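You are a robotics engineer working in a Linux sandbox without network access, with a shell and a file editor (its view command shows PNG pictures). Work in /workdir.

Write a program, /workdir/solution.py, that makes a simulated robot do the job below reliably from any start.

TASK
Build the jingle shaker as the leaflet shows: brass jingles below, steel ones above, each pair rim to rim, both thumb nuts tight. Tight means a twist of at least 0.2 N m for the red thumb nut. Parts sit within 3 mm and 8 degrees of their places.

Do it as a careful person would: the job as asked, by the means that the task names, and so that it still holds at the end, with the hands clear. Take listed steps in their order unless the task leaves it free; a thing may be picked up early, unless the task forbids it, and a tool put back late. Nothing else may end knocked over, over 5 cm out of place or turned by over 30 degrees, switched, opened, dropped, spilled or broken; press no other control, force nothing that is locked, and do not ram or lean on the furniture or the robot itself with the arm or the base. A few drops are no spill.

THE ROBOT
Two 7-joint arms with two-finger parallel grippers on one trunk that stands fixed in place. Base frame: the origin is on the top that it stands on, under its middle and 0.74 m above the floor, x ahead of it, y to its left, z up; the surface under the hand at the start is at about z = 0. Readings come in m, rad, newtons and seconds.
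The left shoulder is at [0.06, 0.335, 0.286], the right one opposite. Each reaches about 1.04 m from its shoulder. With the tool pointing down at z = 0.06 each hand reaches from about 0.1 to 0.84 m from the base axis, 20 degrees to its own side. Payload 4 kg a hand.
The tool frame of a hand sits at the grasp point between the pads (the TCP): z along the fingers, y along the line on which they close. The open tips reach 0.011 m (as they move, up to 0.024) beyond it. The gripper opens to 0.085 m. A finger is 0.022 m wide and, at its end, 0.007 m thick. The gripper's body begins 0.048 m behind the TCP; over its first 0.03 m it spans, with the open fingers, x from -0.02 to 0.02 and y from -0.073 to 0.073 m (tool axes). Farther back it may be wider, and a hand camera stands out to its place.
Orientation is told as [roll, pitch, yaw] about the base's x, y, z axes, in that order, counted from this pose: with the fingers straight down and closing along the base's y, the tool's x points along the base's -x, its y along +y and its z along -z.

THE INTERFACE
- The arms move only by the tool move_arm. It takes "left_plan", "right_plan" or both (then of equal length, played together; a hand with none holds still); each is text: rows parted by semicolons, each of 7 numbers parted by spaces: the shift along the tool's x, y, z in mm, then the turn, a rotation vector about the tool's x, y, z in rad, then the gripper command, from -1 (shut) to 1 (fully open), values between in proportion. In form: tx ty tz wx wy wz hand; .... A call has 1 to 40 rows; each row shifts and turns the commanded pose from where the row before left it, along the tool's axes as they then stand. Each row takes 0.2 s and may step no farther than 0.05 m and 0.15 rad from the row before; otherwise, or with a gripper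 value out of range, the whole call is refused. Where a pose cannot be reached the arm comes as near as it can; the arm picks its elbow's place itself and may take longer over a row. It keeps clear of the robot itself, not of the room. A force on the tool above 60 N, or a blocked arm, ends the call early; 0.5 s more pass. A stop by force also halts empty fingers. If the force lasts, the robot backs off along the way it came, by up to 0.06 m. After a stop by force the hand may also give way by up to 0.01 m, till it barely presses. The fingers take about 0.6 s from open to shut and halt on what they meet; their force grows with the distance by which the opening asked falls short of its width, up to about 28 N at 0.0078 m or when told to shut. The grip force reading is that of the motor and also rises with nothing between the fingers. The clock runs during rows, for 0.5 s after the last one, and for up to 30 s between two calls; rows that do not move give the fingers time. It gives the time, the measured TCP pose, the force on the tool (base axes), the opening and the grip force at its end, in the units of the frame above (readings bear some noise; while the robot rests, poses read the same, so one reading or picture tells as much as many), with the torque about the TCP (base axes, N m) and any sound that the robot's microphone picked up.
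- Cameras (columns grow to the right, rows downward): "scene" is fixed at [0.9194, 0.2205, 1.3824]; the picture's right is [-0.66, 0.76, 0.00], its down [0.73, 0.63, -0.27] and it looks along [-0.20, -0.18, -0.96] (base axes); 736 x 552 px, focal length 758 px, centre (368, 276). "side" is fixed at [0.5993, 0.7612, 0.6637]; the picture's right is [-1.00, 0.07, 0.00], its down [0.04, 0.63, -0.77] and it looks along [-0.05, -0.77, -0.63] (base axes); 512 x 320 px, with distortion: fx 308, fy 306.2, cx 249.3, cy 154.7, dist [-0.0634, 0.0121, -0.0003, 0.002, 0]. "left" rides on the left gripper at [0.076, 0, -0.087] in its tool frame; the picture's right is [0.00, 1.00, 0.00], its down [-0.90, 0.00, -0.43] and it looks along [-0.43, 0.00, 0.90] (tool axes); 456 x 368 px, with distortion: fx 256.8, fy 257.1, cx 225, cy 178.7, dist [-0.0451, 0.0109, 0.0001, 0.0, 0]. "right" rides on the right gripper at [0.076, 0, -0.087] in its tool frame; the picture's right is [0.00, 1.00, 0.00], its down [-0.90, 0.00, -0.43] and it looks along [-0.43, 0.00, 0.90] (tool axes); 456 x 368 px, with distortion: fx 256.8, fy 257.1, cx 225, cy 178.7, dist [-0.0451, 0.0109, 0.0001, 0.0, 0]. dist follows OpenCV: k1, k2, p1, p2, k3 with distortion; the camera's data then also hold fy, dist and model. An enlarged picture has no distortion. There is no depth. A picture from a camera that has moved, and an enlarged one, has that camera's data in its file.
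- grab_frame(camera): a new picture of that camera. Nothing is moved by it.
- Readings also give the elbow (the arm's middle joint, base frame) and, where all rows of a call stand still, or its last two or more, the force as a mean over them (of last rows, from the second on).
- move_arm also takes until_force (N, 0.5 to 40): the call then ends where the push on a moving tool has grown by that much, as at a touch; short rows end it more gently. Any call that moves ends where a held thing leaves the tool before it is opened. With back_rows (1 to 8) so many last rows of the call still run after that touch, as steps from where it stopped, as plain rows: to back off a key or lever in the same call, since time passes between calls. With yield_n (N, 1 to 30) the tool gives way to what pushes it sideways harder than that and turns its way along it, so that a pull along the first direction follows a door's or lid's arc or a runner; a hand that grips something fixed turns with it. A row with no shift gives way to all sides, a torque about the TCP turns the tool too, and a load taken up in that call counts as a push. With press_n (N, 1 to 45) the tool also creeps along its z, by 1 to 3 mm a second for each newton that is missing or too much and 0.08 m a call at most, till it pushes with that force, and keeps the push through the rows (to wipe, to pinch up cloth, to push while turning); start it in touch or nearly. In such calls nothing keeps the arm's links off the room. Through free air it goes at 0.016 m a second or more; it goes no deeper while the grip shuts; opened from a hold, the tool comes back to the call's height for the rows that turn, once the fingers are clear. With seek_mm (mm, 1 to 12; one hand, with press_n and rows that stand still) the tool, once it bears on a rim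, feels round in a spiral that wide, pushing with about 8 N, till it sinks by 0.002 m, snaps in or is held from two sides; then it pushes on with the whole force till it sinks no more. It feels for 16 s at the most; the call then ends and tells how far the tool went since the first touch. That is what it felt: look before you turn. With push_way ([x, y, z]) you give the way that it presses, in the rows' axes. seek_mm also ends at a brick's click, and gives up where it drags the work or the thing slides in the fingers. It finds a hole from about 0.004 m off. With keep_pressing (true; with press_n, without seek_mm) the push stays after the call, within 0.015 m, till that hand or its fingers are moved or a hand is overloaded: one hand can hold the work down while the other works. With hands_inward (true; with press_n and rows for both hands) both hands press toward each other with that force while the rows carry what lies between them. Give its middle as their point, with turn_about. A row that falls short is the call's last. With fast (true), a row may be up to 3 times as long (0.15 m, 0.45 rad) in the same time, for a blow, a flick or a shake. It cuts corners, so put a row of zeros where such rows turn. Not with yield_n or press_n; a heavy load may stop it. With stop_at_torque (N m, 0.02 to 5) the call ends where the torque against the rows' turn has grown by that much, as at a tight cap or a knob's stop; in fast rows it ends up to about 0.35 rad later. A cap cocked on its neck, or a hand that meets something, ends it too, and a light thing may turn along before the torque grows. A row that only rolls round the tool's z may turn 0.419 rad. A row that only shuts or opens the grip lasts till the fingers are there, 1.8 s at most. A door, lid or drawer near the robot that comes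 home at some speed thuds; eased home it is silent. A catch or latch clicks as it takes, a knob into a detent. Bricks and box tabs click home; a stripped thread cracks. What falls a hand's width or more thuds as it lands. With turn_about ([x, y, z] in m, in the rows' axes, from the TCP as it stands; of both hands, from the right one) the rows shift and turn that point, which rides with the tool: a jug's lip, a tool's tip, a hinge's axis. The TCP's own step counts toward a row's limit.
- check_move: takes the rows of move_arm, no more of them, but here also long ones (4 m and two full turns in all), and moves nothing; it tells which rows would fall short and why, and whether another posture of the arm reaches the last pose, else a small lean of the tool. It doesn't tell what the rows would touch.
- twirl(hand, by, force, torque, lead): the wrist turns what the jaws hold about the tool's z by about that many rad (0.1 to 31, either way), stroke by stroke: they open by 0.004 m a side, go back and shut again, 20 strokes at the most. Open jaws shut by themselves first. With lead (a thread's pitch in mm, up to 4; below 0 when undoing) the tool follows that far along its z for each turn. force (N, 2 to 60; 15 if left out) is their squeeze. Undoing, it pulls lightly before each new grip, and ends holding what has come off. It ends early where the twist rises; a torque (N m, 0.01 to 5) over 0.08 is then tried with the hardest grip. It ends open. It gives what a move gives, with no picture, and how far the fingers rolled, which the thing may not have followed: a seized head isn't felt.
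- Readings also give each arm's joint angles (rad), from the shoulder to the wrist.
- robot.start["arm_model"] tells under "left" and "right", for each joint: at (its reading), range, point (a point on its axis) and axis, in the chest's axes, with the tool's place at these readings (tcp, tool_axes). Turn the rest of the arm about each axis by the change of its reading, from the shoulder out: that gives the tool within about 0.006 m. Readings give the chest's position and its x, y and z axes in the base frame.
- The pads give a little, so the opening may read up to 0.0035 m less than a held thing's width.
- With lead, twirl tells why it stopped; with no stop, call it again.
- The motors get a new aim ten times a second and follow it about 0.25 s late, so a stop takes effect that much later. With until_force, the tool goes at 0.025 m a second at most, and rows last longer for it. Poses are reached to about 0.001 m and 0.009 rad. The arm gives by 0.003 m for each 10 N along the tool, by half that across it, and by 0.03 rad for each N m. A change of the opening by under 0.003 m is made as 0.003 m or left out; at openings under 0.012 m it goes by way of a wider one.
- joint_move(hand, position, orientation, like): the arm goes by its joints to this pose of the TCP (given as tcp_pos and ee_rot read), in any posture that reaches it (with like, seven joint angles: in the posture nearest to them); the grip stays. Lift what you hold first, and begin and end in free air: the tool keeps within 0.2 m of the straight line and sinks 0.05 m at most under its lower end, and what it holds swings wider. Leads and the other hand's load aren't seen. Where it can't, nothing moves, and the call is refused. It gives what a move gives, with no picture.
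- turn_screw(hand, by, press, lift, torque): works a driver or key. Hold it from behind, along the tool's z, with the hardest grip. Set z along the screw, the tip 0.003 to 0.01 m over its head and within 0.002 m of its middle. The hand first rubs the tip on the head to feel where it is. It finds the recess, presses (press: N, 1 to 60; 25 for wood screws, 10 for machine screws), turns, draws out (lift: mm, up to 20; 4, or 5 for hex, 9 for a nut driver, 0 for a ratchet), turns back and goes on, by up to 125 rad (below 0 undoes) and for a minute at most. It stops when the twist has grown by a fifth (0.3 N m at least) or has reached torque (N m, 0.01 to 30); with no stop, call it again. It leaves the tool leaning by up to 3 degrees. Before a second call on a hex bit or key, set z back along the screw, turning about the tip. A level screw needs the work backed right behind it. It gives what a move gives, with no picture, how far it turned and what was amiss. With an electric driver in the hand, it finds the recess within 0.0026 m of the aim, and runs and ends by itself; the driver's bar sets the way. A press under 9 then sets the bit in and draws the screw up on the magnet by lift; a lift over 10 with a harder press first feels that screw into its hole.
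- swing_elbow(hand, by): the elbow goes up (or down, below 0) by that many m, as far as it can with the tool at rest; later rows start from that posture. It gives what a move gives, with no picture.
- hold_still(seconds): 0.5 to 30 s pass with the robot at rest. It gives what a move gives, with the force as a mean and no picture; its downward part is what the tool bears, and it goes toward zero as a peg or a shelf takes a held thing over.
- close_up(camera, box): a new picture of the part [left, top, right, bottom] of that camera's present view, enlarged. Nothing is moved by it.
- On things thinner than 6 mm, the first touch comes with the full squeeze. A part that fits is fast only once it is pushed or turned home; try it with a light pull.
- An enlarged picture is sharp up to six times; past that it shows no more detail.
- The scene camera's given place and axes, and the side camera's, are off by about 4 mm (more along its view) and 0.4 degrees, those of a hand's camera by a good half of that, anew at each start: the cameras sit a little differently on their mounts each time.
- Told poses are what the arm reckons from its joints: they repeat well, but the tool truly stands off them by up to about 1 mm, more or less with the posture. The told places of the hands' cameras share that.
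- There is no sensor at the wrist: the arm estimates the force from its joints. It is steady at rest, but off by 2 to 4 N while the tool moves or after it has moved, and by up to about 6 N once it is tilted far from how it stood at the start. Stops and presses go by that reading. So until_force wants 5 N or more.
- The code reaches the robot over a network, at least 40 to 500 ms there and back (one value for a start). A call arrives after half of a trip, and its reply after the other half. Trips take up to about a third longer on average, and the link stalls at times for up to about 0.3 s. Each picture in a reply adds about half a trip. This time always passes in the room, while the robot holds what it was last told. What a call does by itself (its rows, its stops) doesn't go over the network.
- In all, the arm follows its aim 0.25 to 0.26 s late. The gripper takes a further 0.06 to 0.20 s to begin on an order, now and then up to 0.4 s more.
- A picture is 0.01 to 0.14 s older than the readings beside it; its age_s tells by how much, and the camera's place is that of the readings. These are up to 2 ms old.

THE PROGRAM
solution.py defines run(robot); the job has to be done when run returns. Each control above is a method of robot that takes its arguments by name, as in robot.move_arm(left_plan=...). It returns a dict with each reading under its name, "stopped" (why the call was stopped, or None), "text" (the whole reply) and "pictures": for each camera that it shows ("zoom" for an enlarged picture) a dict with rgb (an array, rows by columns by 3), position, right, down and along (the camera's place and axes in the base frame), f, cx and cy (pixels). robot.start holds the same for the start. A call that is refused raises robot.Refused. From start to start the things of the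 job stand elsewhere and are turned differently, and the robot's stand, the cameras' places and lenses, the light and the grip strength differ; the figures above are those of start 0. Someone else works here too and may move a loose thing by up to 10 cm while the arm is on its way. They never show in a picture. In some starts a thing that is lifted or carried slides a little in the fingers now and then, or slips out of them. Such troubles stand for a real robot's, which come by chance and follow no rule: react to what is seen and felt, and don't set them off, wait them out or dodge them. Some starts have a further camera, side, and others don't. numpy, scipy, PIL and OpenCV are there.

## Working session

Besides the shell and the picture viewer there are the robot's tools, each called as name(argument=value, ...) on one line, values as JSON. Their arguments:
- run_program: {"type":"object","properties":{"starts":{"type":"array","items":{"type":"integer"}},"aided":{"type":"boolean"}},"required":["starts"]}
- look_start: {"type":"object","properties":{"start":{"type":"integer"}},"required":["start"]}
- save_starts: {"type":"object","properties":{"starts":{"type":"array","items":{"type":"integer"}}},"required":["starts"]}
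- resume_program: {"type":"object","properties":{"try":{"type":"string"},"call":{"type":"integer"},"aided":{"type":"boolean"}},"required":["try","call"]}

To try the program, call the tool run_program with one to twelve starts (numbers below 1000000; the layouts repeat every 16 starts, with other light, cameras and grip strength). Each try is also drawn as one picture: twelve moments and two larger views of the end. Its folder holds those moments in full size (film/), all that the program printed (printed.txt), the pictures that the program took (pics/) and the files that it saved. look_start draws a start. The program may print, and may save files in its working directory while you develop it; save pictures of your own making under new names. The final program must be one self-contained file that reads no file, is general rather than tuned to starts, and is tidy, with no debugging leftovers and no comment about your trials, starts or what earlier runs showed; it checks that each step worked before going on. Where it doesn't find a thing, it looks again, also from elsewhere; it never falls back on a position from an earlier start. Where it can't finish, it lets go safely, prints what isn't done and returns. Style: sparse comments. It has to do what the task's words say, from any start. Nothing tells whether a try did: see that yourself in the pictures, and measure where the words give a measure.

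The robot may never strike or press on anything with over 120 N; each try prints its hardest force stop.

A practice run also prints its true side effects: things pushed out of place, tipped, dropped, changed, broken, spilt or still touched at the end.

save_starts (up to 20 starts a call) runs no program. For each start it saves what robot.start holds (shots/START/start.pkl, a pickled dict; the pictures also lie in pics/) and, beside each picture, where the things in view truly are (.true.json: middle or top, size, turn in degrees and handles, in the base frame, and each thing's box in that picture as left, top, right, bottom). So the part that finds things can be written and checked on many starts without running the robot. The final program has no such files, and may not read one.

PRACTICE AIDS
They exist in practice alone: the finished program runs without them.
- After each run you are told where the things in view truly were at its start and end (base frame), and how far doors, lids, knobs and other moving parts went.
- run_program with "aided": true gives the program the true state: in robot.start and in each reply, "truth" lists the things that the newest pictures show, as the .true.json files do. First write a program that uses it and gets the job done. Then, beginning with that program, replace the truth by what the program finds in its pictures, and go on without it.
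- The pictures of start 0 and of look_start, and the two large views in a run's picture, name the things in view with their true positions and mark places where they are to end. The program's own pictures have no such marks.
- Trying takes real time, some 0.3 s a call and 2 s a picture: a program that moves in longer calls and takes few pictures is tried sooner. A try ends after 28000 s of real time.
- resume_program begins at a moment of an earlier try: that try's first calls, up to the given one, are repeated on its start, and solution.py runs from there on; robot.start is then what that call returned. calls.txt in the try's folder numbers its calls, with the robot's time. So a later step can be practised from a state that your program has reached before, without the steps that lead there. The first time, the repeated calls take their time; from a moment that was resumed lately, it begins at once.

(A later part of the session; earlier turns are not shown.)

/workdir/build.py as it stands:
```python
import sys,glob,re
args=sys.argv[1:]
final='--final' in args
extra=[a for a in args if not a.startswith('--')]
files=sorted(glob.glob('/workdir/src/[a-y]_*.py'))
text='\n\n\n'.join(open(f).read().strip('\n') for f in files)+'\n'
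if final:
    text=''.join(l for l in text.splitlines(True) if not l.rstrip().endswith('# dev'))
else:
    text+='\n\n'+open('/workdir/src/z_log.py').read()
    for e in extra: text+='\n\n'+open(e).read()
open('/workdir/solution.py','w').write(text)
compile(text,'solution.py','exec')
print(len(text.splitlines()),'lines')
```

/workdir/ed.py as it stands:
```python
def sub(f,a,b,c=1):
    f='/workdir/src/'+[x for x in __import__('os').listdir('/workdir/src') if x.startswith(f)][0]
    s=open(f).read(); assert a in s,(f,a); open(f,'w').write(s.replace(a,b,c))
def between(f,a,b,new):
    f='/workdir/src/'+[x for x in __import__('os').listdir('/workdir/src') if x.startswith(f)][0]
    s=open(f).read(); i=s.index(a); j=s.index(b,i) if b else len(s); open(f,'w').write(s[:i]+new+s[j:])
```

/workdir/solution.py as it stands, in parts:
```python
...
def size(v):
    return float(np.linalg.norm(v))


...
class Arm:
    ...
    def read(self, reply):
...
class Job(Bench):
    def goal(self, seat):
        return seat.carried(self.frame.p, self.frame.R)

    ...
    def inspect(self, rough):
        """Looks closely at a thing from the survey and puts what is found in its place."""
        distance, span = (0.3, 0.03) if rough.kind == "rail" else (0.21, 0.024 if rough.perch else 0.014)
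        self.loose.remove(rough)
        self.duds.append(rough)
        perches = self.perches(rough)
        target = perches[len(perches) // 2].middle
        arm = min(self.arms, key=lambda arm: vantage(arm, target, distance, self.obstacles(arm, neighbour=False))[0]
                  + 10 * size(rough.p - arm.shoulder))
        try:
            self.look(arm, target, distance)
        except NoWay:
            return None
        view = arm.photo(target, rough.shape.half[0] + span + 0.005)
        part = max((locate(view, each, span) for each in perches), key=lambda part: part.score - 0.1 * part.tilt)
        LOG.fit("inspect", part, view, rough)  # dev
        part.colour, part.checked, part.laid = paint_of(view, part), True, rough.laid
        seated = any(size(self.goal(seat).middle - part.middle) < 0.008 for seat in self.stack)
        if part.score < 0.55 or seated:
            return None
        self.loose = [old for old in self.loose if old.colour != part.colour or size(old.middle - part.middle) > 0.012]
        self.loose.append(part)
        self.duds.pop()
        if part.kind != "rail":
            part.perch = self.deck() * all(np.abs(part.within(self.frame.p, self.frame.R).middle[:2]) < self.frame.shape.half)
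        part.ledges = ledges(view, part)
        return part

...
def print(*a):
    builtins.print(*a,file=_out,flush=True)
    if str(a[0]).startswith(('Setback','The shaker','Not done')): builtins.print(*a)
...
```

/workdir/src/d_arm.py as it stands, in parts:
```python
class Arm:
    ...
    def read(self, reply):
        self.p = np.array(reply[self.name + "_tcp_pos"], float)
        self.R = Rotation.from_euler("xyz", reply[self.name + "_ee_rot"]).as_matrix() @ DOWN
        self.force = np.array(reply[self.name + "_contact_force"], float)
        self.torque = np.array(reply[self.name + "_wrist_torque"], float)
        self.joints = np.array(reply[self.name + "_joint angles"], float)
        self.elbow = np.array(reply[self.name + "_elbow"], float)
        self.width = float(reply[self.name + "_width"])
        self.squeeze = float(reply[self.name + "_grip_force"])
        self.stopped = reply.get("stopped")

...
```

run_program(starts=[1,3,4,8,9,14])

```text
start 1: the program ran to its end; ended at 740 s after 406 calls; force stops 0; side effects: none; picture: runs/032_start1/film.png
truly, at the start (base frame, m): shaker frame middle [0.494, -0.003, 0.051], turned -160.0 degrees; brass jingle middle [0.649, -0.476, 0.025], turned 172.0 degrees; brass jingle middle [0.66, -0.401, 0.025], turned 172.0 degrees; brass jingle middle [0.671, -0.326, 0.025], turned 172.0 degrees; brass jingle middle [0.574, -0.465, 0.021], turned 172.0 degrees; brass jingle middle [0.585, -0.39, 0.021], turned 172.0 degrees; brass jingle middle [0.596, -0.315, 0.021], turned 172.0 degrees; shaker spacer middle [0.604, 0.183, 0.022], turned 101.0 degrees; shaker spacer middle [0.667, 0.229, 0.022], turned 72.0 degrees; yellow shaker rail middle [0.512, 0.291, 0.026], turned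 -179.0 degrees; steel jingle middle [0.499, -0.455, 0.025], turned 172.0 degrees; steel jingle middle [0.51, -0.379, 0.025], turned 172.0 degrees; steel jingle middle [0.521, -0.304, 0.025], turned 172.0 degrees; steel jingle middle [0.424, -0.444, 0.021], turned 172.0 degrees; steel jingle middle [0.434, -0.369, 0.021], turned 172.0 degrees; steel jingle middle [0.445, -0.293, 0.021], turned 172.0 degrees
truly, at the end (base frame, m): shaker frame middle [0.495, -0.003, 0.051], turned -160.0 degrees; brass jingle middle [0.484, -0.006, 0.021], turned 178.0 degrees; brass jingle middle [0.538, 0.013, 0.021], turned 175.0 degrees; brass jingle middle [0.59, 0.032, 0.021], turned 176.0 degrees; brass jingle middle [0.484, -0.007, 0.026], turned 163.0 degrees; brass jingle middle [0.537, 0.013, 0.026], turned 174.0 degrees; brass jingle middle [0.59, 0.031, 0.026], turned 175.0 degrees; shaker spacer middle [0.604, 0.183, 0.022], turned 101.0 degrees; shaker spacer middle [0.667, 0.229, 0.022], turned 72.0 degrees; yellow shaker rail middle [0.512, 0.291, 0.026], turned -179.0 degrees; steel jingle middle [0.499, -0.455, 0.025], turned 172.0 degrees; steel jingle middle [0.51, -0.379, 0.025], turned 172.0 degrees; steel jingle middle [0.521, -0.304, 0.025], turned 172.0 degrees; steel jingle middle [0.424, -0.444, 0.021], turned 172.0 degrees; steel jingle middle [0.434, -0.369, 0.021], turned 172.0 degrees; steel jingle middle [0.445, -0.293, 0.021], turned 172.0 degrees
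Setback: dropped on purpose
Setback: stopped in row 7 (right hand): the held thing left the tool; the commanded pose is now the measured one
Setback: dropped on purpose
Not done. Parts not put on: black spacer, black spacer, yellow rail, steel cup, steel cup, steel cup, steel dome, steel dome, steel dome, black spacer, black spacer, green rail, red nut, red nut. Nuts not tight: 2.

start 3: the program ran to its end; ended at 560 s after 377 calls; force stops 0; side effects: none; picture: runs/032_start3/film.png
truly, at the start (base frame, m): shaker frame middle [0.456, -0.059, 0.051], turned 171.0 degrees; brass jingle middle [0.569, -0.421, 0.025], turned 171.0 degrees; brass jingle middle [0.581, -0.346, 0.025], turned 171.0 degrees; brass jingle middle [0.594, -0.271, 0.025], turned 171.0 degrees; brass jingle middle [0.494, -0.409, 0.021], turned 171.0 degrees; brass jingle middle [0.506, -0.334, 0.021], turned 171.0 degrees; brass jingle middle [0.519, -0.259, 0.021], turned 171.0 degrees; shaker spacer middle [0.588, 0.114, 0.013], turned -113.0 degrees; shaker spacer middle [0.655, 0.215, 0.022], turned -39.0 degrees; yellow shaker rail middle [0.529, 0.305, 0.026], turned 175.0 degrees; steel jingle middle [0.419, -0.396, 0.025], turned 171.0 degrees; steel jingle middle [0.431, -0.321, 0.025], turned 171.0 degrees; steel jingle middle [0.444, -0.246, 0.025], turned 171.0 degrees; steel jingle middle [0.344, -0.384, 0.021], turned 171.0 degrees; steel jingle middle [0.356, -0.309, 0.021], turned 171.0 degrees; steel jingle middle [0.369, -0.234, 0.021], turned 171.0 degrees
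truly, at the end (base frame, m): shaker frame middle [0.456, -0.059, 0.051], turned 172.0 degrees; brass jingle middle [0.446, -0.056, 0.021], turned 176.0 degrees; brass jingle middle [0.5, -0.065, 0.021], turned -177.0 degrees; brass jingle middle [0.557, -0.073, 0.021], turned -170.0 degrees; brass jingle middle [0.445, -0.058, 0.026], turned 175.0 degrees; brass jingle middle [0.501, -0.066, 0.026], turned -115.0 degrees; brass jingle middle [0.557, -0.074, 0.026], turned -169.0 degrees; shaker spacer middle [0.588, 0.114, 0.013], turned -113.0 degrees; shaker spacer middle [0.655, 0.215, 0.022], turned -39.0 degrees; yellow shaker rail middle [0.529, 0.305, 0.026], turned 175.0 degrees; steel jingle middle [0.419, -0.396, 0.025], turned 171.0 degrees; steel jingle middle [0.431, -0.321, 0.025], turned 171.0 degrees; steel jingle middle [0.444, -0.246, 0.025], turned 171.0 degrees; steel jingle middle [0.344, -0.384, 0.021], turned 171.0 degrees; steel jingle middle [0.356, -0.309, 0.021], turned 171.0 degrees; steel jingle middle [0.369, -0.234, 0.021], turned 171.0 degrees
Setback: dropped on purpose
Setback: dropped on purpose
Not done. Parts not put on: black spacer, black spacer, yellow rail, steel cup, steel cup, steel cup, steel dome, steel dome, steel dome, black spacer, black spacer, green rail, red nut, red nut. Nuts not tight: 2.

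start 4: the program ran to its end; ended at 593 s after 368 calls; force stops 0; side effects: none; picture: runs/032_start4/film.png
truly, at the start (base frame, m): shaker frame middle [0.56, -0.084, 0.051], turned 3.0 degrees; brass jingle middle [0.673, -0.472, 0.025], turned 172.0 degrees; brass jingle middle [0.683, -0.396, 0.025], turned 172.0 degrees; brass jingle middle [0.694, -0.321, 0.025], turned 172.0 degrees; brass jingle middle [0.598, -0.461, 0.021], turned 172.0 degrees; brass jingle middle [0.608, -0.386, 0.021], turned 172.0 degrees; brass jingle middle [0.618, -0.311, 0.021], turned 172.0 degrees; shaker spacer middle [0.634, 0.039, 0.013], turned 140.0 degrees; shaker spacer middle [0.695, 0.193, 0.022], turned 97.0 degrees; yellow shaker rail middle [0.541, 0.29, 0.026], turned -179.0 degrees; steel jingle middle [0.523, -0.451, 0.025], turned 172.0 degrees; steel jingle middle [0.533, -0.376, 0.025], turned 172.0 degrees; steel jingle middle [0.543, -0.3, 0.025], turned 172.0 degrees; steel jingle middle [0.447, -0.441, 0.021], turned 172.0 degrees; steel jingle middle [0.458, -0.365, 0.021], turned 172.0 degrees; steel jingle middle [0.468, -0.29, 0.021], turned 172.0 degrees
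truly, at the end (base frame, m): shaker frame middle [0.56, -0.087, 0.051], turned 4.0 degrees; brass jingle middle [0.572, -0.086, 0.021], turned 173.0 degrees; brass jingle middle [0.514, -0.091, 0.021], turned -178.0 degrees; brass jingle middle [0.459, -0.095, 0.021], turned 177.0 degrees; brass jingle middle [0.571, -0.086, 0.026], turned 138.0 degrees; brass jingle middle [0.514, -0.091, 0.026], turned -162.0 degrees; brass jingle middle [0.459, -0.096, 0.026], turned 176.0 degrees; shaker spacer middle [0.634, 0.039, 0.013], turned 140.0 degrees; shaker spacer middle [0.695, 0.193, 0.022], turned 97.0 degrees; yellow shaker rail middle [0.541, 0.29, 0.026], turned -179.0 degrees; steel jingle middle [0.523, -0.451, 0.025], turned 172.0 degrees; steel jingle middle [0.533, -0.376, 0.025], turned 172.0 degrees; steel jingle middle [0.543, -0.3, 0.025], turned 172.0 degrees; steel jingle middle [0.447, -0.441, 0.021], turned 172.0 degrees; steel jingle middle [0.458, -0.365, 0.021], turned 172.0 degrees; steel jingle middle [0.468, -0.29, 0.021], turned 172.0 degrees
Setback: dropped on purpose
Setback: dropped on purpose
Not done. Parts not put on: black spacer, black spacer, yellow rail, steel cup, steel cup, steel cup, steel dome, steel dome, steel dome, black spacer, black spacer, green rail, red nut, red nut. Nuts not tight: 2.

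start 8: the program ran to its end; ended at 655 s after 408 calls; force stops 0; side effects: none; picture: runs/032_start8/film.png
truly, at the start (base frame, m): shaker frame middle [0.534, -0.028, 0.051], turned -15.0 degrees; brass jingle middle [0.706, -0.35, 0.025], turned -178.0 degrees; brass jingle middle [0.703, -0.274, 0.025], turned -178.0 degrees; brass jingle middle [0.7, -0.198, 0.025], turned -178.0 degrees; brass jingle middle [0.63, -0.353, 0.021], turned -178.0 degrees; brass jingle middle [0.627, -0.277, 0.021], turned -178.0 degrees; brass jingle middle [0.624, -0.201, 0.021], turned -178.0 degrees; shaker spacer middle [0.526, 0.184, 0.01], turned -174.0 degrees; shaker spacer middle [0.628, 0.286, 0.022], turned -175.0 degrees; yellow shaker rail middle [0.514, 0.334, 0.026], turned -175.0 degrees; steel jingle middle [0.554, -0.356, 0.025], turned -178.0 degrees; steel jingle middle [0.551, -0.28, 0.025], turned -178.0 degrees; steel jingle middle [0.548, -0.204, 0.025], turned -178.0 degrees; steel jingle middle [0.478, -0.359, 0.021], turned -178.0 degrees; steel jingle middle [0.475, -0.283, 0.021], turned -178.0 degrees; steel jingle middle [0.472, -0.207, 0.021], turned -178.0 degrees
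truly, at the end (base frame, m): shaker frame middle [0.535, -0.028, 0.051], turned -15.0 degrees; brass jingle middle [0.545, -0.032, 0.021], turned -176.0 degrees; brass jingle middle [0.492, -0.017, 0.021], turned -176.0 degrees; brass jingle middle [0.436, -0.002, 0.021], turned -164.0 degrees; brass jingle middle [0.546, -0.031, 0.026], turned -178.0 degrees; brass jingle middle [0.491, -0.016, 0.026], turned 79.0 degrees; brass jingle middle [0.437, -0.001, 0.026], turned -164.0 degrees; shaker spacer middle [0.526, 0.184, 0.01], turned -174.0 degrees; shaker spacer middle [0.628, 0.286, 0.022], turned -175.0 degrees; yellow shaker rail middle [0.514, 0.334, 0.026], turned -175.0 degrees; steel jingle middle [0.554, -0.356, 0.025], turned -178.0 degrees; steel jingle middle [0.551, -0.28, 0.025], turned -178.0 degrees; steel jingle middle [0.548, -0.204, 0.025], turned -178.0 degrees; steel jingle middle [0.478, -0.359, 0.021], turned -178.0 degrees; steel jingle middle [0.475, -0.283, 0.021], turned -178.0 degrees; steel jingle middle [0.472, -0.207, 0.021], turned -178.0 degrees
Setback: dropped on purpose
Setback: dropped on purpose
Not done. Parts not put on: black spacer, black spacer, yellow rail, steel cup, steel cup, steel cup, steel dome, steel dome, steel dome, black spacer, black spacer, green rail, red nut, red nut. Nuts not tight: 2.

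start 9: the program ran to its end; ended at 494 s after 359 calls; force stops 0; side effects: none; picture: runs/032_start9/film.png
truly, at the start (base frame, m): shaker frame middle [0.456, -0.044, 0.051], turned -147.0 degrees; brass jingle middle [0.631, -0.416, 0.025], turned 177.0 degrees; brass jingle middle [0.635, -0.341, 0.025], turned 177.0 degrees; brass jingle middle [0.639, -0.265, 0.025], turned 177.0 degrees; brass jingle middle [0.555, -0.412, 0.021], turned 177.0 degrees; brass jingle middle [0.559, -0.336, 0.021], turned 177.0 degrees; brass jingle middle [0.563, -0.26, 0.021], turned 177.0 degrees; shaker spacer middle [0.564, 0.126, 0.013], turned -1.0 degrees; shaker spacer middle [0.656, 0.258, 0.022], turned 121.0 degrees; yellow shaker rail middle [0.513, 0.317, 0.026], turned 175.0 degrees; steel jingle middle [0.479, -0.408, 0.025], turned 177.0 degrees; steel jingle middle [0.483, -0.332, 0.025], turned 177.0 degrees; steel jingle middle [0.488, -0.256, 0.025], turned 177.0 degrees; steel jingle middle [0.403, -0.404, 0.021], turned 177.0 degrees; steel jingle middle [0.407, -0.328, 0.021], turned 177.0 degrees; steel jingle middle [0.412, -0.252, 0.021], turned 177.0 degrees
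truly, at the end (base frame, m): shaker frame middle [0.456, -0.044, 0.051], turned -147.0 degrees; brass jingle middle [0.448, -0.05, 0.021], turned -180.0 degrees; brass jingle middle [0.494, -0.02, 0.021], turned 154.0 degrees; brass jingle middle [0.542, 0.01, 0.021], turned 179.0 degrees; brass jingle middle [0.447, -0.05, 0.026], turned 134.0 degrees; brass jingle middle [0.494, -0.019, 0.026], turned 179.0 degrees; brass jingle middle [0.541, 0.01, 0.026], turned -180.0 degrees; shaker spacer middle [0.564, 0.126, 0.013], turned -1.0 degrees; shaker spacer middle [0.656, 0.258, 0.022], turned 121.0 degrees; yellow shaker rail middle [0.513, 0.317, 0.026], turned 175.0 degrees; steel jingle middle [0.479, -0.408, 0.025], turned 177.0 degrees; steel jingle middle [0.483, -0.332, 0.025], turned 177.0 degrees; steel jingle middle [0.487, -0.256, 0.025], turned 177.0 degrees; steel jingle middle [0.403, -0.403, 0.021], turned 177.0 degrees; steel jingle middle [0.407, -0.328, 0.021], turned 177.0 degrees; steel jingle middle [0.411, -0.252, 0.021], turned 177.0 degrees
Setback: dropped on purpose
Setback: dropped on purpose
Not done. Parts not put on: black spacer, black spacer, yellow rail, steel cup, steel cup, steel cup, steel dome, steel dome, steel dome, black spacer, black spacer, green rail, red nut, red nut. Nuts not tight: 2.

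start 14: the program ran to its end; ended at 587 s after 383 calls; force stops 0; side effects: none; picture: runs/032_start14/film.png
truly, at the start (base frame, m): shaker frame middle [0.539, 0.029, 0.051], turned 9.0 degrees; brass jingle middle [0.653, -0.408, 0.025], turned 172.0 degrees; brass jingle middle [0.663, -0.333, 0.025], turned 172.0 degrees; brass jingle middle [0.673, -0.258, 0.025], turned 172.0 degrees; brass jingle middle [0.577, -0.398, 0.021], turned 172.0 degrees; brass jingle middle [0.587, -0.323, 0.021], turned 172.0 degrees; brass jingle middle [0.597, -0.248, 0.021], turned 172.0 degrees; shaker spacer middle [0.625, 0.145, 0.013], turned 23.0 degrees; shaker spacer middle [0.678, 0.286, 0.01], turned -88.0 degrees; yellow shaker rail middle [0.495, 0.379, 0.026], turned -176.0 degrees; steel jingle middle [0.502, -0.388, 0.025], turned 172.0 degrees; steel jingle middle [0.512, -0.313, 0.025], turned 172.0 degrees; steel jingle middle [0.522, -0.238, 0.025], turned 172.0 degrees; steel jingle middle [0.427, -0.378, 0.021], turned 172.0 degrees; steel jingle middle [0.437, -0.303, 0.021], turned 172.0 degrees; steel jingle middle [0.447, -0.228, 0.021], turned 172.0 degrees
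truly, at the end (base frame, m): shaker frame middle [0.54, 0.029, 0.051], turned 9.0 degrees; brass jingle middle [0.551, 0.032, 0.021], turned 154.0 degrees; brass jingle middle [0.495, 0.023, 0.021], turned 168.0 degrees; brass jingle middle [0.44, 0.014, 0.021], turned 164.0 degrees; brass jingle middle [0.551, 0.031, 0.026], turned 162.0 degrees; brass jingle middle [0.495, 0.022, 0.026], turned -151.0 degrees; brass jingle middle [0.44, 0.014, 0.026], turned 164.0 degrees; shaker spacer middle [0.625, 0.145, 0.013], turned 23.0 degrees; shaker spacer middle [0.678, 0.286, 0.01], turned -88.0 degrees; yellow shaker rail middle [0.495, 0.379, 0.026], turned -176.0 degrees; steel jingle middle [0.502, -0.388, 0.025], turned 172.0 degrees; steel jingle middle [0.512, -0.313, 0.025], turned 172.0 degrees; steel jingle middle [0.522, -0.238, 0.025], turned 172.0 degrees; steel jingle middle [0.427, -0.378, 0.021], turned 173.0 degrees; steel jingle middle [0.437, -0.303, 0.021], turned 172.0 degrees; steel jingle middle [0.447, -0.228, 0.021], turned 172.0 degrees
Setback: dropped on purpose
Setback: dropped on purpose
Not done. Parts not put on: black spacer, black spacer, yellow rail, steel cup, steel cup, steel cup, steel dome, steel dome, steel dome, black spacer, black spacer, green rail, red nut, red nut. Nuts not tight: 2.
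```

```bash
cd /workdir; for s in 1 3 4 8 9 14; do echo "== $s"; awk '/NOTE DROP|left the tool/{p=1} /=== SEAT/{p=0} p' runs/032_start$s/log.txt | grep -E "DROP|NOTE|FIT (inspect|before|seat)|way|Setback" | sed -E 's/  +/ /g' | cut -c1-130; done
```

```text
== 1
NOTE DROP cup [-26.9 3.9 23.6]
Setback: dropped on purpose
 FIT seat #46 cup brass score 0.14 [591. 32.7 24.5] d [0.9 1.8 1.1] tilt 2.8 
 FIT seat #48 dome brass score 0.17 [590.9 33.8 23.7] d [0.7 3.3 5.1] tilt 1.4 
 FIT inspect #49 cup brass score 0.84 [616.1 35.9 23.5] d [-0.4 -3.9 0.1] tilt 0.3 
way 0.4788 left [0. 0. 0.0169] 0.0
 FIT before pick #50 cup brass score 0.64 [615.7 35.8 23.3] d [-0.5 -0.2 -0.3] tilt 1.4 
 FIT seat #55 cup brass score 0.84 [589.9 31.2 23.5] d [0.4 0.5 0.1] tilt 0.6 
Setback: stopped in row 7 (right hand): the held thing left the tool; the commanded pose is now the measured one
 FIT inspect #60 dome brass score 0.30 [536.4 1.2 39.3] d [28. -0.6 19.2] tilt 72.6 
 FIT inspect #61 cup brass score 0.82 [590.3 30.8 25. ] d [27.3 9.6 1.6] tilt 0.6 
 FIT inspect #62 cup brass score 0.91 [ 562.8 -134.8 6. ] d [ -2.2 -2.3 -16.7] tilt 0.3 
way 0.0532 right [0. 0. 0.0169] 0.0
 FIT before pick #63 cup brass score 0.84 [ 562.6 -135. 5.4] d [-0.2 -0.2 -0.6] tilt 0.4 
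 FIT seat #68 cup brass score 0.85 [538.5 13.7 23.5] d [0.6 1.4 0.1] tilt 0.7 
NOTE DROP dome [-27.6 8.6 28.1]
Setback: dropped on purpose
 FIT seat #98 cup brass score 0.79 [485.3 -5.7 23.7] d [ 0.1 0.2 -5.1] tilt 0.5 
 FIT seat #100 cup brass score 0.86 [485.1 -6. 23.2] d [-0.3 0.2 -5.6] tilt 0.9 
 FIT inspect #101 dome brass score 0.82 [537.3 12.8 25.6] d [25.5 9.6 7. ] tilt 0.2 
 FIT inspect #102 cup brass score 0.86 [485.3 -5.9 23.8] d [26.3 9.8 0.4] tilt 0.7 
 FIT inspect #103 dome brass score 0.79 [590.9 30.3 27.9] d [26.4 8.2 9.3] tilt 1.8 
 FIT inspect #104 cup brass score 0.59 [592.2 30.7 27.9] d [-25.1 -10.2 4.5] tilt 1.3 
 FIT inspect #105 dome brass score 0.83 [516.6 -48.7 1.8] d [ -5.9 -1.2 -16.1] tilt 0.4 
way 1.72 right [-0.0105 0. 0.021 ] 2.8416
 FIT before pick #106 dome brass score 0.79 [516.1 -49.1 1.2] d [-0.5 -0.4 -0.7] tilt 0.6 
 FIT seat #111 dome brass score 0.72 [485.2 -6.1 26. ] d [-0.5 -0.2 2. ] tilt 0.8 
== 3
NOTE DROP cup [27.1 -4.2 23.6]
Setback: dropped on purpose
 FIT seat #54 dome brass score 0.19 [499.4 -67.1 24.4] d [-1.7 -1.6 5.8] tilt 1.8 
 FIT seat #56 dome brass score 0.20 [498.1 -65.6 20.8] d [-3.1 0. 2.2] tilt 4.0 
 FIT inspect #57 cup brass score 0.82 [475.2 -57.4 23.6] d [1.6 4. 0.2] tilt 0.5 
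way 0.2001 right [0. 0. 0.0169] 0.0
 FIT before pick #58 cup brass score 0.81 [474.8 -57.3 23.1] d [-0.4 0.1 -0.5] tilt 1.1 
 FIT seat #63 cup brass score 0.76 [501.4 -65.2 23.1] d [ 0.1 0.6 -0.3] tilt 0.8 
NOTE DROP dome [-26.9 2.2 27.6]
Setback: dropped on purpose
 FIT seat #86 cup brass score 0.57 [501.7 -65.1 24. ] d [ 0.8 0.4 -4.8] tilt 1.1 
 FIT seat #88 cup brass score 0.63 [501.5 -65. 23.7] d [ 0.3 0.4 -5.1] tilt 0.6 
 FIT inspect #89 dome brass score 0.73 [525.2 -70.8 27.7] d [-3.9 -1.1 9. ] tilt 6.9 
NOTE drag 1.581 right [-0.0057 -0.0379 0. ] dome (1.1730327918329492e-16, array([ 0., 0., -0.]))
 FIT inspect #90 dome brass score 0.73 [521.2 -79.3 27. ] d [-7.8 -9.8 8.3] tilt 4.4 
NOTE drag 1.4297 right [-0.0043 -0.0289 0. ] dome (-0.4999999999999998, array([ 0., 0., -0.]))
 FIT inspect #91 dome brass score 0.54 [561.4 -71.9 39.6] d [32.3 -2. 21. ] tilt 10.1 
 FIT inspect #92 cup brass score 0.78 [446.7 -56. 25. ] d [-26.7 5.2 1.6] tilt 0.4 
 FIT inspect #93 cup brass score 0.64 [558.6 -72.9 26.6] d [-25.6 4.9 3.2] tilt 1.7 
 FIT inspect #94 dome brass score 0.65 [445.8 -56.5 22.1] d [27.7 -3.5 3.5] tilt 1.8 
 FIT inspect #95 dome brass score 0.75 [ 517.8 -108.2 12.2] d [ 1. -0.9 -15. ] tilt 26.3 
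way 0.2536 right [0. 0. 0.0169] 0.0
 FIT before pick #96 dome brass score 0.80 [ 516.6 -109.1 11.1] d [-1.2 -0.9 -1.1] tilt 26.6 
 FIT seat #101 dome brass score 0.73 [501.4 -66.2 26. ] d [ 0.1 -0.9 2. ] tilt 2.6 
== 4
NOTE DROP cup [-26.3 0.8 24. ]
Setback: dropped on purpose
 FIT seat #54 cup brass score 0.14 [515.3 -86. 22.2] d [-1.1 -0.1 -1.2] tilt 7.5 
 FIT seat #56 cup brass score 0.14 [518.3 -84.9 23. ] d [ 2.5 1. -0.4] tilt 3.9 
 FIT inspect #57 cup brass score 0.80 [493.7 -85.3 27.2] d [5.1 1.7 3.9] tilt 12.5 
way 0.4506 left [0. 0. 0.0169] 2.9716
 FIT before pick #58 cup brass score 0.85 [492.6 -86.3 25. ] d [-1.2 -1. -2.2] tilt 14.7 
 FIT seat #63 cup brass score 0.87 [515.4 -90.1 23.7] d [-0.2 1.2 0.3] tilt 0.5 
NOTE DROP dome [-26.5 -2.2 27.3]
Setback: dropped on purpose
 FIT seat #93 cup brass score 0.65 [572.3 -85.9 23.8] d [ 0.6 0.3 -5. ] tilt 0.9 
 FIT seat #95 cup brass score 0.58 [572.1 -85.8 24.2] d [ 0.4 0.7 -4.6] tilt 0.7 
 FIT inspect #96 dome brass score 0.74 [548.8 -88.2 27.5] d [5.3 0.5 8.9] tilt 6.6 
NOTE drag 2.3378 right [-0.0031 0.0398 -0. ] dome (3.141592653589793, array([-0., -0., 0.]))
 FIT inspect #97 dome brass score 0.51 [575.9 -83.2 39.6] d [31.9 5.3 20.9] tilt 9.2 
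 FIT inspect #98 cup brass score 0.81 [573.2 -85.9 25.1] d [-26.4 -1.5 1.7] tilt 0.1 
 FIT inspect #99 dome brass score 0.80 [515.2 -90.4 26. ] d [27.3 2.5 7.4] tilt 0.2 
 FIT inspect #100 dome brass score 0.75 [460.4 -95.1 27. ] d [28.3 2.1 8.4] tilt 0.7 
 FIT inspect #101 dome brass score 0.86 [549.6 -45.8 12.1] d [ 3.6 3.5 -15.6] tilt 25.3 
way 0.2163 right [0. 0. 0.0169] 2.9716
 FIT before pick #102 dome brass score 0.87 [548.3 -45. 10.9] d [-1.4 0.7 -1.2] tilt 25.0 
 FIT seat #107 dome brass score 0.72 [572.2 -85.8 25.9] d [0.4 0.4 1.9] tilt 1.0 
== 8
NOTE DROP cup [-26.2 -8. 23.1]
Setback: dropped on purpose
 FIT seat #62 dome brass score 0.13 [549.1 -30.5 22.7] d [2.7 0. 4.1] tilt 2.5 
 FIT seat #64 dome brass score 0.17 [546.7 -27.2 24.1] d [0.6 3.5 5.5] tilt 4.4 
 FIT inspect #65 cup brass score 0.80 [520.9 -32.4 24.6] d [ 1.1 -8.9 1.3] tilt 13.7 
way 0.5318 left [0. 0. 0.0169] 2.8116
 FIT before pick #66 cup brass score 0.85 [519.7 -32. 25.2] d [-1.2 0.4 0.6] tilt 13.9 
 FIT seat #71 cup brass score 0.88 [544.5 -31.5 23.3] d [-0.5 -1.1 -0.1] tilt 1.2 
NOTE DROP dome [-27.1 3.2 27.4]
Setback: dropped on purpose
 FIT seat #86 cup brass score 0.61 [492.1 -14.8 23.3] d [ 0. 0.8 -5.5] tilt 0.9 
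 FIT seat #88 cup brass score 0.54 [491.7 -15.1 23.1] d [-0.3 0.7 -5.7] tilt 0.6 
 FIT inspect #89 dome brass score 0.80 [470.5 -6.6 26.7] d [5.7 1.6 8.1] tilt 7.5 
NOTE drag 4.2219 left [0.0098 0.0356 0. ] dome (3.141592653589793, array([ 0., -0., 0.]))
 FIT inspect #90 dome brass score 0.79 [475. 2.7 26.7] d [10. 11. 8.1] tilt 3.6 
NOTE drag 2.0421 left [0.0071 0.0258 0. ] dome (2.6415926535897927, array([ 0., -0., 0.]))
 FIT inspect #91 dome brass score 0.46 [494.3 -10.3 38.5] d [29. -2. 19.9] tilt 8.4 
 FIT inspect #92 cup brass score 0.80 [492.9 -16.3 23.5] d [-26.1 6.9 0.1] tilt 0.6 
 FIT inspect #93 dome brass score 0.84 [436.5 -1.2 25.3] d [25.4 -7.8 6.7] tilt 0.6 
 FIT inspect #94 cup brass score 0.73 [546.4 -31.4 24.5] d [-26.6 6.7 1.1] tilt 0.6 
 FIT inspect #95 dome brass score 0.86 [481.2 27.5 11.9] d [ -0.7 -0.1 -15.1] tilt 26.9 
way 0.12 left [0. 0. 0.0169] 0.0
 FIT before pick #96 dome brass score 0.84 [480.7 28.7 10.8] d [-0.6 1.2 -1. ] tilt 26.6 
 FIT seat #101 dome brass score 0.79 [490.4 -15.9 25.7] d [-0.7 0. 1.7] tilt 0.5 
== 9
NOTE DROP cup [-27.4 -7. 23.9]
Setback: dropped on purpose
 FIT seat #54 dome brass score 0.15 [496.6 -22.2 23.3] d [ 2.2 -2.4 4.7] tilt 2.2 
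 FIT seat #56 dome brass score 0.17 [492.6 -17.8 23. ] d [-2. 2.3 4.4] tilt 3.6 
 FIT inspect #57 cup brass score 0.88 [507.6 -0.5 24.6] d [-10. 4.3 1.3] tilt 9.6 
way 0.6057 right [0. 0. 0.0169] 2.9716
 FIT before pick #58 cup brass score 0.76 [507.5 -0.7 24.8] d [-0.2 -0.2 0.1] tilt 8.4 
 FIT seat #63 cup brass score 0.83 [493.8 -20. 23.6] d [-0.2 0.5 0.2] tilt 0.7 
NOTE DROP dome [26.7 -3. 27.3]
Setback: dropped on purpose
 FIT seat #93 cup brass score 0.68 [447.3 -50.4 23.5] d [ 0.6 0.3 -5.3] tilt 0.7 
 FIT seat #95 cup brass score 0.72 [447.6 -50.3 23.1] d [ 0.2 0.4 -5.7] tilt 1.3 
 FIT inspect #96 dome brass score 0.83 [418.3 -58.3 22.7] d [-5.9 7.6 4.1] tilt 8.9 
NOTE drag 3.6857 right [-0.0165 0.0255 -0. ] dome (4.539784801876266e-16, array([-0., -0., 0.]))
 FIT inspect #97 cup brass score 0.84 [447.8 -50.2 23.2] d [23.9 15.8 -0.2] tilt 1.0 
 FIT inspect #98 cup brass score 0.81 [448.3 -50.1 23.6] d [-22.6 -14.6 0.2] tilt 0.7 
 FIT inspect #99 dome brass score 0.83 [494.8 -18.9 26.2] d [-23.1 -13.8 7.6] tilt 0.7 
 FIT inspect #100 dome brass score 0.86 [401.8 -36.3 12.6] d [ -0.2 -2.6 -10.4] tilt 29.6 
way 0.088 right [0. 0. 0.0169] 0.0
 FIT before pick #101 dome brass score 0.84 [400.7 -35.5 12.5] d [-1.1 0.8 -0.1] tilt 28.7 
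 FIT seat #106 dome brass score 0.69 [447. -50.1 26.1] d [0.1 0.5 2.1] tilt 0.6 
== 14
NOTE DROP cup [27.4 0.9 22.8]
Setback: dropped on purpose
 FIT seat #62 cup brass score 0.19 [547.3 32.6 23.7] d [-2.9 1.4 0.3] tilt 4.4 
 FIT seat #64 dome brass score 0.18 [549.9 33.8 22.3] d [-0.3 2.8 3.7] tilt 4.5 
 FIT inspect #65 cup brass score 0.84 [575.2 35.9 23.8] d [-2.5 0.6 0.4] tilt 1.1 
way 0.3381 left [0. 0. 0.0169] 0.0
 FIT before pick #66 cup brass score 0.70 [575.1 36.1 23.6] d [-0.2 0.1 -0.2] tilt 1.0 
 FIT seat #71 cup brass score 0.80 [551.4 31.9 23.6] d [0.9 0.8 0.2] tilt 1.1 
NOTE DROP dome [28. -8. 27.7]
Setback: dropped on purpose
 FIT seat #86 cup brass score 0.70 [495.2 22.7 23.5] d [ 0.4 0.3 -5.3] tilt 0.9 
 FIT seat #88 cup brass score 0.66 [494.7 22.7 23.4] d [ 0.1 0.4 -5.4] tilt 0.5 
 FIT inspect #89 dome brass score 0.85 [526. 13.2 26.4] d [ 3.7 -13.4 7.8] tilt 0.3 
NOTE drag 0.1321 right [ 0.0041 -0.0259 0. ] dome (3.141592653589793, array([-0., 0., 0.]))
 FIT inspect #90 cup brass score 0.85 [495.1 23. 24.8] d [-27.2 -3.6 1.4] tilt 0.5 
 FIT inspect #91 cup brass score 0.83 [551.6 31.8 24.7] d [-26. -3.4 1.3] tilt 0.8 
 FIT inspect #92 cup brass score 0.71 [440.9 13.9 26.1] d [-26.1 -3.9 2.7] tilt 0.2 
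 FIT inspect #93 dome brass score 0.79 [440.3 13.8 26. ] d [28.7 4.5 7.4] tilt 0.0 
 FIT inspect #94 dome brass score 0.79 [528.9 -9. 13. ] d [ -1. 2.7 -13.7] tilt 29.1 
way 0.1724 right [0. 0. 0.0169] 0.0
 FIT before pick #95 dome brass score 0.86 [528.6 -10.4 12. ] d [-0.3 -1.4 -1. ] tilt 28.9 
 FIT seat #100 dome brass score 0.64 [495.6 21.1 28. ] d [ 0.6 -1.4 4. ] tilt 4.0 
```

```bash
cd /workdir && python - <<'E'
from ed import *
sub('i_','''        seated = any(size(self.goal(seat).middle - part.middle) < 0.008 for seat in self.stack)
''','''        seated = any(size((self.goal(seat).middle - part.middle) * [1, 1, 0.4]) < 0.012
                     for seat in self.stack if seat.colour == part.colour)
''')
E
cat src/b_view.py; python build.py --final; python - <<'E'
import re,ast,collections
s=open('/workdir/solution.py').read()
t=ast.parse(s)
names=collections.Counter(re.findall(r'[A-Za-z_][A-Za-z_0-9]*',s))
for n in ast.walk(t):
    if isinstance(n,(ast.FunctionDef,ast.ClassDef)) and names[n.name]<2: print('unused',n.name)
    if isinstance(n,ast.Name) and isinstance(n.ctx,ast.Store) and names[n.id]<2: print('unused var',n.id)
loads={n.attr for n in ast.walk(t) if isinstance(n,ast.Attribute) and isinstance(n.ctx,ast.Load)}
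print('attrs only stored',{n.attr for n in ast.walk(t) if isinstance(n,ast.Attribute) and isinstance(n.ctx,ast.Store)}-loads)
for f in ast.walk(t):
    if isinstance(f,ast.FunctionDef):
        ld={n.id for n in ast.walk(f) if isinstance(n,ast.Name) and isinstance(n.ctx,ast.Load)}
        st={n.id for n in ast.walk(f) if isinstance(n,ast.Name) and isinstance(n.ctx,ast.Store)}|{a.arg for a in f.args.args}
        if st-ld-{'_','self'}: print(f.name,st-ld)
print('LOG' in s, max(map(len,s.splitlines())), sum(len(l)>130 for l in s.splitlines()), sum(len(l)>120 for l in s.splitlines()))
E
```

```text
class View:
    """A picture with its camera; `mount` is the camera's mounting error in its own axes."""

    def __init__(self, picture, mount=np.zeros(6)):
        self.rgb = np.asarray(picture["rgb"], np.float32)
        self.h, self.w = self.rgb.shape[:2]
        u, _, vt = np.linalg.svd(np.column_stack([picture["right"], picture["down"], picture["along"]]))
        self.told_p, self.told_R = np.array(picture["position"], float), u @ vt
        self.f = np.array([picture["f"], picture.get("fy", picture["f"])], float)
        self.c = np.array([picture["cx"], picture["cy"]], float) - 0.5
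        self.dist = np.array(picture.get("dist", np.zeros(5)), float)
        self.hidden = np.zeros((self.h, self.w), np.float32)
        self.remount(mount)

    def remount(self, mount):
        self.mount = np.array(mount, float)
        self.p = self.told_p + self.told_R @ mount[:3]
        self.R = self.told_R @ turn(mount[3:])

    def bend(self, q):
        if not self.dist.any():
            return q
        k1, k2, p1, p2, k3 = self.dist
        x, y = q[..., 0], q[..., 1]
        r = np.minimum(x * x + y * y, 2.0)
        return np.stack([x * k + 2 * p1 * x * y + p2 * (r + 2 * x * x),
                         y * k + 2 * p2 * x * y + p1 * (r + 2 * y * y)], -1)

    def px(self, points):
        q = (np.asarray(points, float) - self.p) @ self.R
        return self.bend(q[..., :2] / np.maximum(q[..., 2:], 1e-3)) * self.f + self.c

    def slopes(self, points):
        """Pixels moved per metre along each base axis, for each point."""
        return np.stack([self.px(points + 1e-5 * e) - self.px(points) for e in EYE3], -1) * 1e5

    def scale(self, point):
        return self.f[0] / max((point - self.p) @ self.R[:, 2], 1e-3)

    def slide(self, point, z):
        """Where the line of sight through a point is at height z."""
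        return self.p + (point - self.p) * (z - self.p[2]) / (point[2] - self.p[2])

    def sample(self, image, uv):
        flat = np.clip(uv, -1e4, 1e4).astype(np.float32).reshape(-1, 2)
        n = len(flat)
        flat = np.concatenate([flat, np.zeros((-n % 1024 or 1024, 2), np.float32)]).reshape(-1, 1024, 2)
        out = cv2.remap(image, flat, None, cv2.INTER_LINEAR, borderMode=cv2.BORDER_REPLICATE)
        return out.reshape(-1, *image.shape[2:])[:n].reshape(*uv.shape[:-1], *image.shape[2:])

    def shows(self, uv):
        inside = ((uv >= 2) & (uv <= [self.w - 3, self.h - 3])).all(-1)
        return inside & (self.sample(self.hidden, uv) < 0.5)

    def without(self, clouds):
        """The same view with the hull of each cloud of points masked out."""
        view = copy.copy(self)
        view.hidden = self.hidden.copy()
        for cloud in clouds:
            ahead = cloud[(cloud - self.p) @ self.R[:, 2] > 0.02]
            if len(ahead) > 2:
                hull = cv2.convexHull(np.clip(np.rint(self.px(ahead)), -2e4, 2e4).astype(np.int32))
                cv2.fillConvexPoly(view.hidden, hull, 1.0)
        return view

    def edge_maps(self):
        """Edge strength for eight directions of the edge's normal."""
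        smooth = cv2.GaussianBlur(self.rgb, (0, 0), 1.0)
        gx, gy = (cv2.Sobel(smooth, -1, *d, ksize=1) / 2 for d in ((1, 0), (0, 1)))
        raw = [contrast(gx * np.cos(a) + gy * np.sin(a), smooth) for a in np.arange(8, dtype=np.float32) * np.pi / 8]
        maps = [np.maximum(raw[k] - raw[k - 4] - 0.3, 0) for k in range(8)]
        maps = [cv2.GaussianBlur(m / (m + 2.0), (0, 0), 1.2) for m in maps]
        return np.array([m - 0.5 * cv2.blur(m, (15, 15)) for m in maps], np.float32)


def contrast(gradient, colour):
    shade = gradient.mean(-1, keepdims=True)
    return np.sqrt(shade[..., 0] ** 2 + 3 * ((gradient - shade) ** 2).sum(-1)) * 130 / (colour.mean(-1) + 40)


def project_edges(view, body):
    """A body's edge points that show in a view, with their pixels, slopes and normals."""
    points, tangents = body.edges(view.p)
    shown = view.shows(view.px(points))
    points, slopes = points[shown], view.slopes(points[shown])
    along = unit(np.einsum("nij,nj->ni", slopes, tangents[shown]))
    return points, view.px(points), slopes, along[:, ::-1] * [-1, 1]


def match(view, body, span, axes=EYE3):
    """The body shifted, along the first two axes, to where its edges lie best on the picture's."""
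    _, uv, slopes, normals = project_edges(view, body)
    if len(uv) < 20:
        return body.placed(score=0.0)
    ticks = np.linspace(-span, span, 2 * int(min(span * view.scale(body.p) / 1.5, 32)) + 3)
    grid = np.stack(np.meshgrid(ticks, ticks), -1).reshape(-1, 2)
    at = np.rint(uv[..., None] + slopes @ axes[:, :2] @ grid.T).astype(np.int32)
    direction = np.rint(np.arctan2(normals[:, 1], normals[:, 0]) * 8 / np.pi).astype(int) % 8
    hits = view.edge_maps[direction[:, None], np.clip(at[:, 1], 0, view.h - 1), np.clip(at[:, 0], 0, view.w - 1)]
    score = hits.mean(0) * (1 - 0.05 * (grid ** 2).sum(1) / span ** 2)
    return body.placed(body.p + axes[:, :2] @ grid[score.argmax()], score=float(score.max()))


def profiles(view, uv, normals, reach):
    """Edge strength along each normal, from -reach to reach pixels."""
    at = uv[:, None] + np.arange(-reach - 3, reach + 4)[None, :, None] * normals[:, None]
    along = (normals[:, ::-1] * [-1, 1])[:, None]
    colour = sum(view.sample(view.rgb, at + k * along) for k in (-2, -1, 0, 1, 2)) / 5
    gradient = ndimage.gaussian_filter1d(colour, 0.9, axis=1, order=1, mode="nearest")
    return (contrast(gradient, colour) * view.shows(at))[:, 3:-3]


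def peaks(strength, expected, width):
    """Offset and strength of the best edge near the expected offset."""
    reach = strength.shape[1] // 2
    offsets = np.arange(-reach, reach + 1)
    top = np.zeros_like(strength, bool)
    top[:, 1:-1] = (strength[:, 1:-1] > strength[:, :-2]) & (strength[:, 1:-1] >= strength[:, 2:])
    score = top * strength / (strength + 6) * np.exp(-0.5 * ((offsets - expected[:, None]) / width) ** 2)
    i, k = np.arange(len(strength)), np.clip(score.argmax(1), 1, 2 * reach - 1)
    a, b, c = strength[i, k - 1], strength[i, k], strength[i, k + 1]
    return offsets[k] + np.clip(0.5 * (a - c) / np.minimum(a - 2 * b + c, -1e-6), -0.5, 0.5), b * top[i, k]


def refine(views, body, shift, spin, axes=EYE3, widths=(3.0, 2.0, 1.5), remount=False):
    """Robust fit of a body's edges, its score being the share that is met.

    `shift` and `spin` tell how well the pose is known along and about the axes; with `remount`
    the camera's mounting is fitted as well."""
    sigma = np.r_[shift * np.ones(3), spin * np.ones(3), remount * np.repeat([0.003, 0.005], 3)]
    x, fitted, mount = np.zeros(12), body, views[0].mount
    for width in widths:
        strength, J = [], []
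        for view in views:
            points, uv, slopes, normals = project_edges(view, fitted)
            g = np.einsum("ni,nij->nj", normals, slopes)
            J.append(sigma * np.hstack([g @ axes, np.cross(points - fitted.p, g) @ axes,
                                        -g @ view.R, -np.cross(points - view.p, g) @ view.R]))
            strength.append(profiles(view, uv, normals, int(2.5 * width) + 3))
        strength, J, step = np.concatenate(strength), np.concatenate(J), np.zeros(12)
        if len(J) < 20:
            return body.placed(score=0.0)
        for _ in range(5):
            d, g = peaks(strength, J @ step, width)
            w = g / (g + 4) * np.maximum(1 - ((d - J @ step) / (1.5 * width)) ** 2, 0) ** 2
            step = np.linalg.solve(J.T @ (J * w[:, None]) + np.eye(12), J.T @ (w * d) - x)
        x += step
        change = x * sigma
        met = np.exp(-0.5 * (d - J @ step) ** 2) * np.clip(g - 1, 0, 1.5) / 1.5
        fitted = body.placed(body.p + axes @ change[:3], turn(axes @ change[3:6]) @ body.R, float(met.mean()))
        if remount:
            for view in views:
                view.remount(mount + change[6:])
    return fitted
1846 lines
attrs only stored {'torque', 'force'}
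jingle_edges {'eye'}
False 136 1 24
```

```bash
cd /workdir && python - <<'E'
from ed import *
sub('d_','''"_contact_force"], float)''','''"_contact_force"], float)  # dev''')
sub('d_','''"_wrist_torque"], float)''','''"_wrist_torque"], float)  # dev''')
E
python build.py --final; awk 'length>120 {print FILENAME": "length": "$0}' src/[a-y]*.py | grep -v "# dev"
```

```text
1844 lines
src/c_shapes.py: 123:         edges += [circle(end, 0.01, 60), circle(end, 0.00425, 30)] if shows else [circle(end, 0.01, 24, bearing(eye), 1.3)]
src/e_locate.py: 128:             leans = [a * X for a in (-1.57, -0.4, 0.4, 1.57)] + [a * Y for a in np.arange(-4, 5) * 0.08] if leaning else [0 * X]
src/e_locate.py: 121:             matches = sorted((match(view, body, span) for body in guesses(view, rough, leaning)), key=lambda m: -m.score)
src/f_survey.py: 126:                     - self.share(1 - table, slab(x, y, -0.14, 0.22, 0.04) & ~slab(x, y, -0.128, 1, 0.027), self.seen) / 2) / 2
src/f_survey.py: 122:         return cv2.fillConvexPoly(np.zeros(green.shape, np.uint8), cv2.convexHull(cells[:, ::-1].astype(np.int32)), 1) > 0
src/g_plan.py: 122:     return Body("cup" if part.kind == "dome" else "dome", part.world(-0.0006 * UP), part.R @ turn(np.pi * X), part.colour)
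src/g_plan.py: 127:     return np.exp(-dot(p - q, p - q) / 0.02 ** 2 - (1 - np.abs(R[..., 1] @ S[:, 1])) / 0.15 - (1 - R[..., 2] @ S[:, 2]) / 0.04)
src/g_plan.py: 121:     """A pose from which the hand's camera sees a target a little aslant: at a given roll, or else past the obstacles."""
src/h_bench.py: 124:                 if part.score > 0.55 and sum(each.colour == part.colour for each in ranked[:k]) < self.lacking(part.colour)]
src/h_bench.py: 124:         return over(-gap_between(arm.spheres(p, R), self.other(arm).spheres(*self.rest_pose(self.other(arm)))), -0.06, 0.06)
src/h_bench.py: 125:         leaflet = frame and next((card for score, card in (chart.leaflet(frame.p) for chart in charts) if score > 0.6), None)
src/h_bench.py: 123:         if not self.frame or size(frame.world(0.2 * X) - self.frame.world(0.2 * X)) + size(frame.p - self.frame.p) > 0.025:
src/h_bench.py: 127:             clouds = columns + [part.hull(0.003) for part in placed + found if part.colour in (colour, *likes.get(colour, ()))]
src/i_job.py: 126:             part.perch = self.deck() * all(np.abs(part.within(self.frame.p, self.frame.R).middle[:2]) < self.frame.shape.half)
src/i_job.py: 125:         roughs = [self.goal(self.lost.placed(s * X + (self.deck() + self.lost.shape.below) * UP, EYE3, 0.0)) for s in places]
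src/i_job.py: 129:             rough.sort(key=lambda part: 10 * doubt(part) + size(part.p - self.frame.p) - 0.2 * part.checked + self.fumbles(part))
src/i_job.py: 125:             options.append((sum(arm.strain(q, T) + crowding(q[None], T[None], hand_boxes(0.06), balls(self.leaflet, 0.04))[0]
src/i_job.py: 122:             place = places[np.argmin(arm.strain(places, R) + 50 * np.linalg.norm(places - p, axis=1) + HOPELESS * ~shown)]
src/i_job.py: 127:             arm.play([(entry + 0.00007 * k * heading(k * np.pi / 4), R) for k in range(31, 0, -1)], touch=True, until_force=14)
src/i_job.py: 136:             swept = np.vstack([arm.spheres(p + z * UP, R @ turn(UP * a), 0.06) for z in (0.0, 0.03) for a in np.linspace(-1.2, 1.2, 7)])
src/i_job.py: 126:                     more, q, S = rank(helper, [body], holding(body, pitch), grip_width(body) + body.shape.gap, obstacles, 0.0)
src/i_job.py: 122:                     options.append((cost + more + near + pitch ** 2 + handholds[handhold], arm, (p, R), handhold, (q, S)))
src/i_job.py: 121:         """Rolls the open hand to one angle, grips the nut and turns it to another; gives the arm's clearance at both."""
src/i_job.py: 122:         """Turns a nut home and on, till it resists hard or the fingers slip; strokes grow while the elbow stays clear."""
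```

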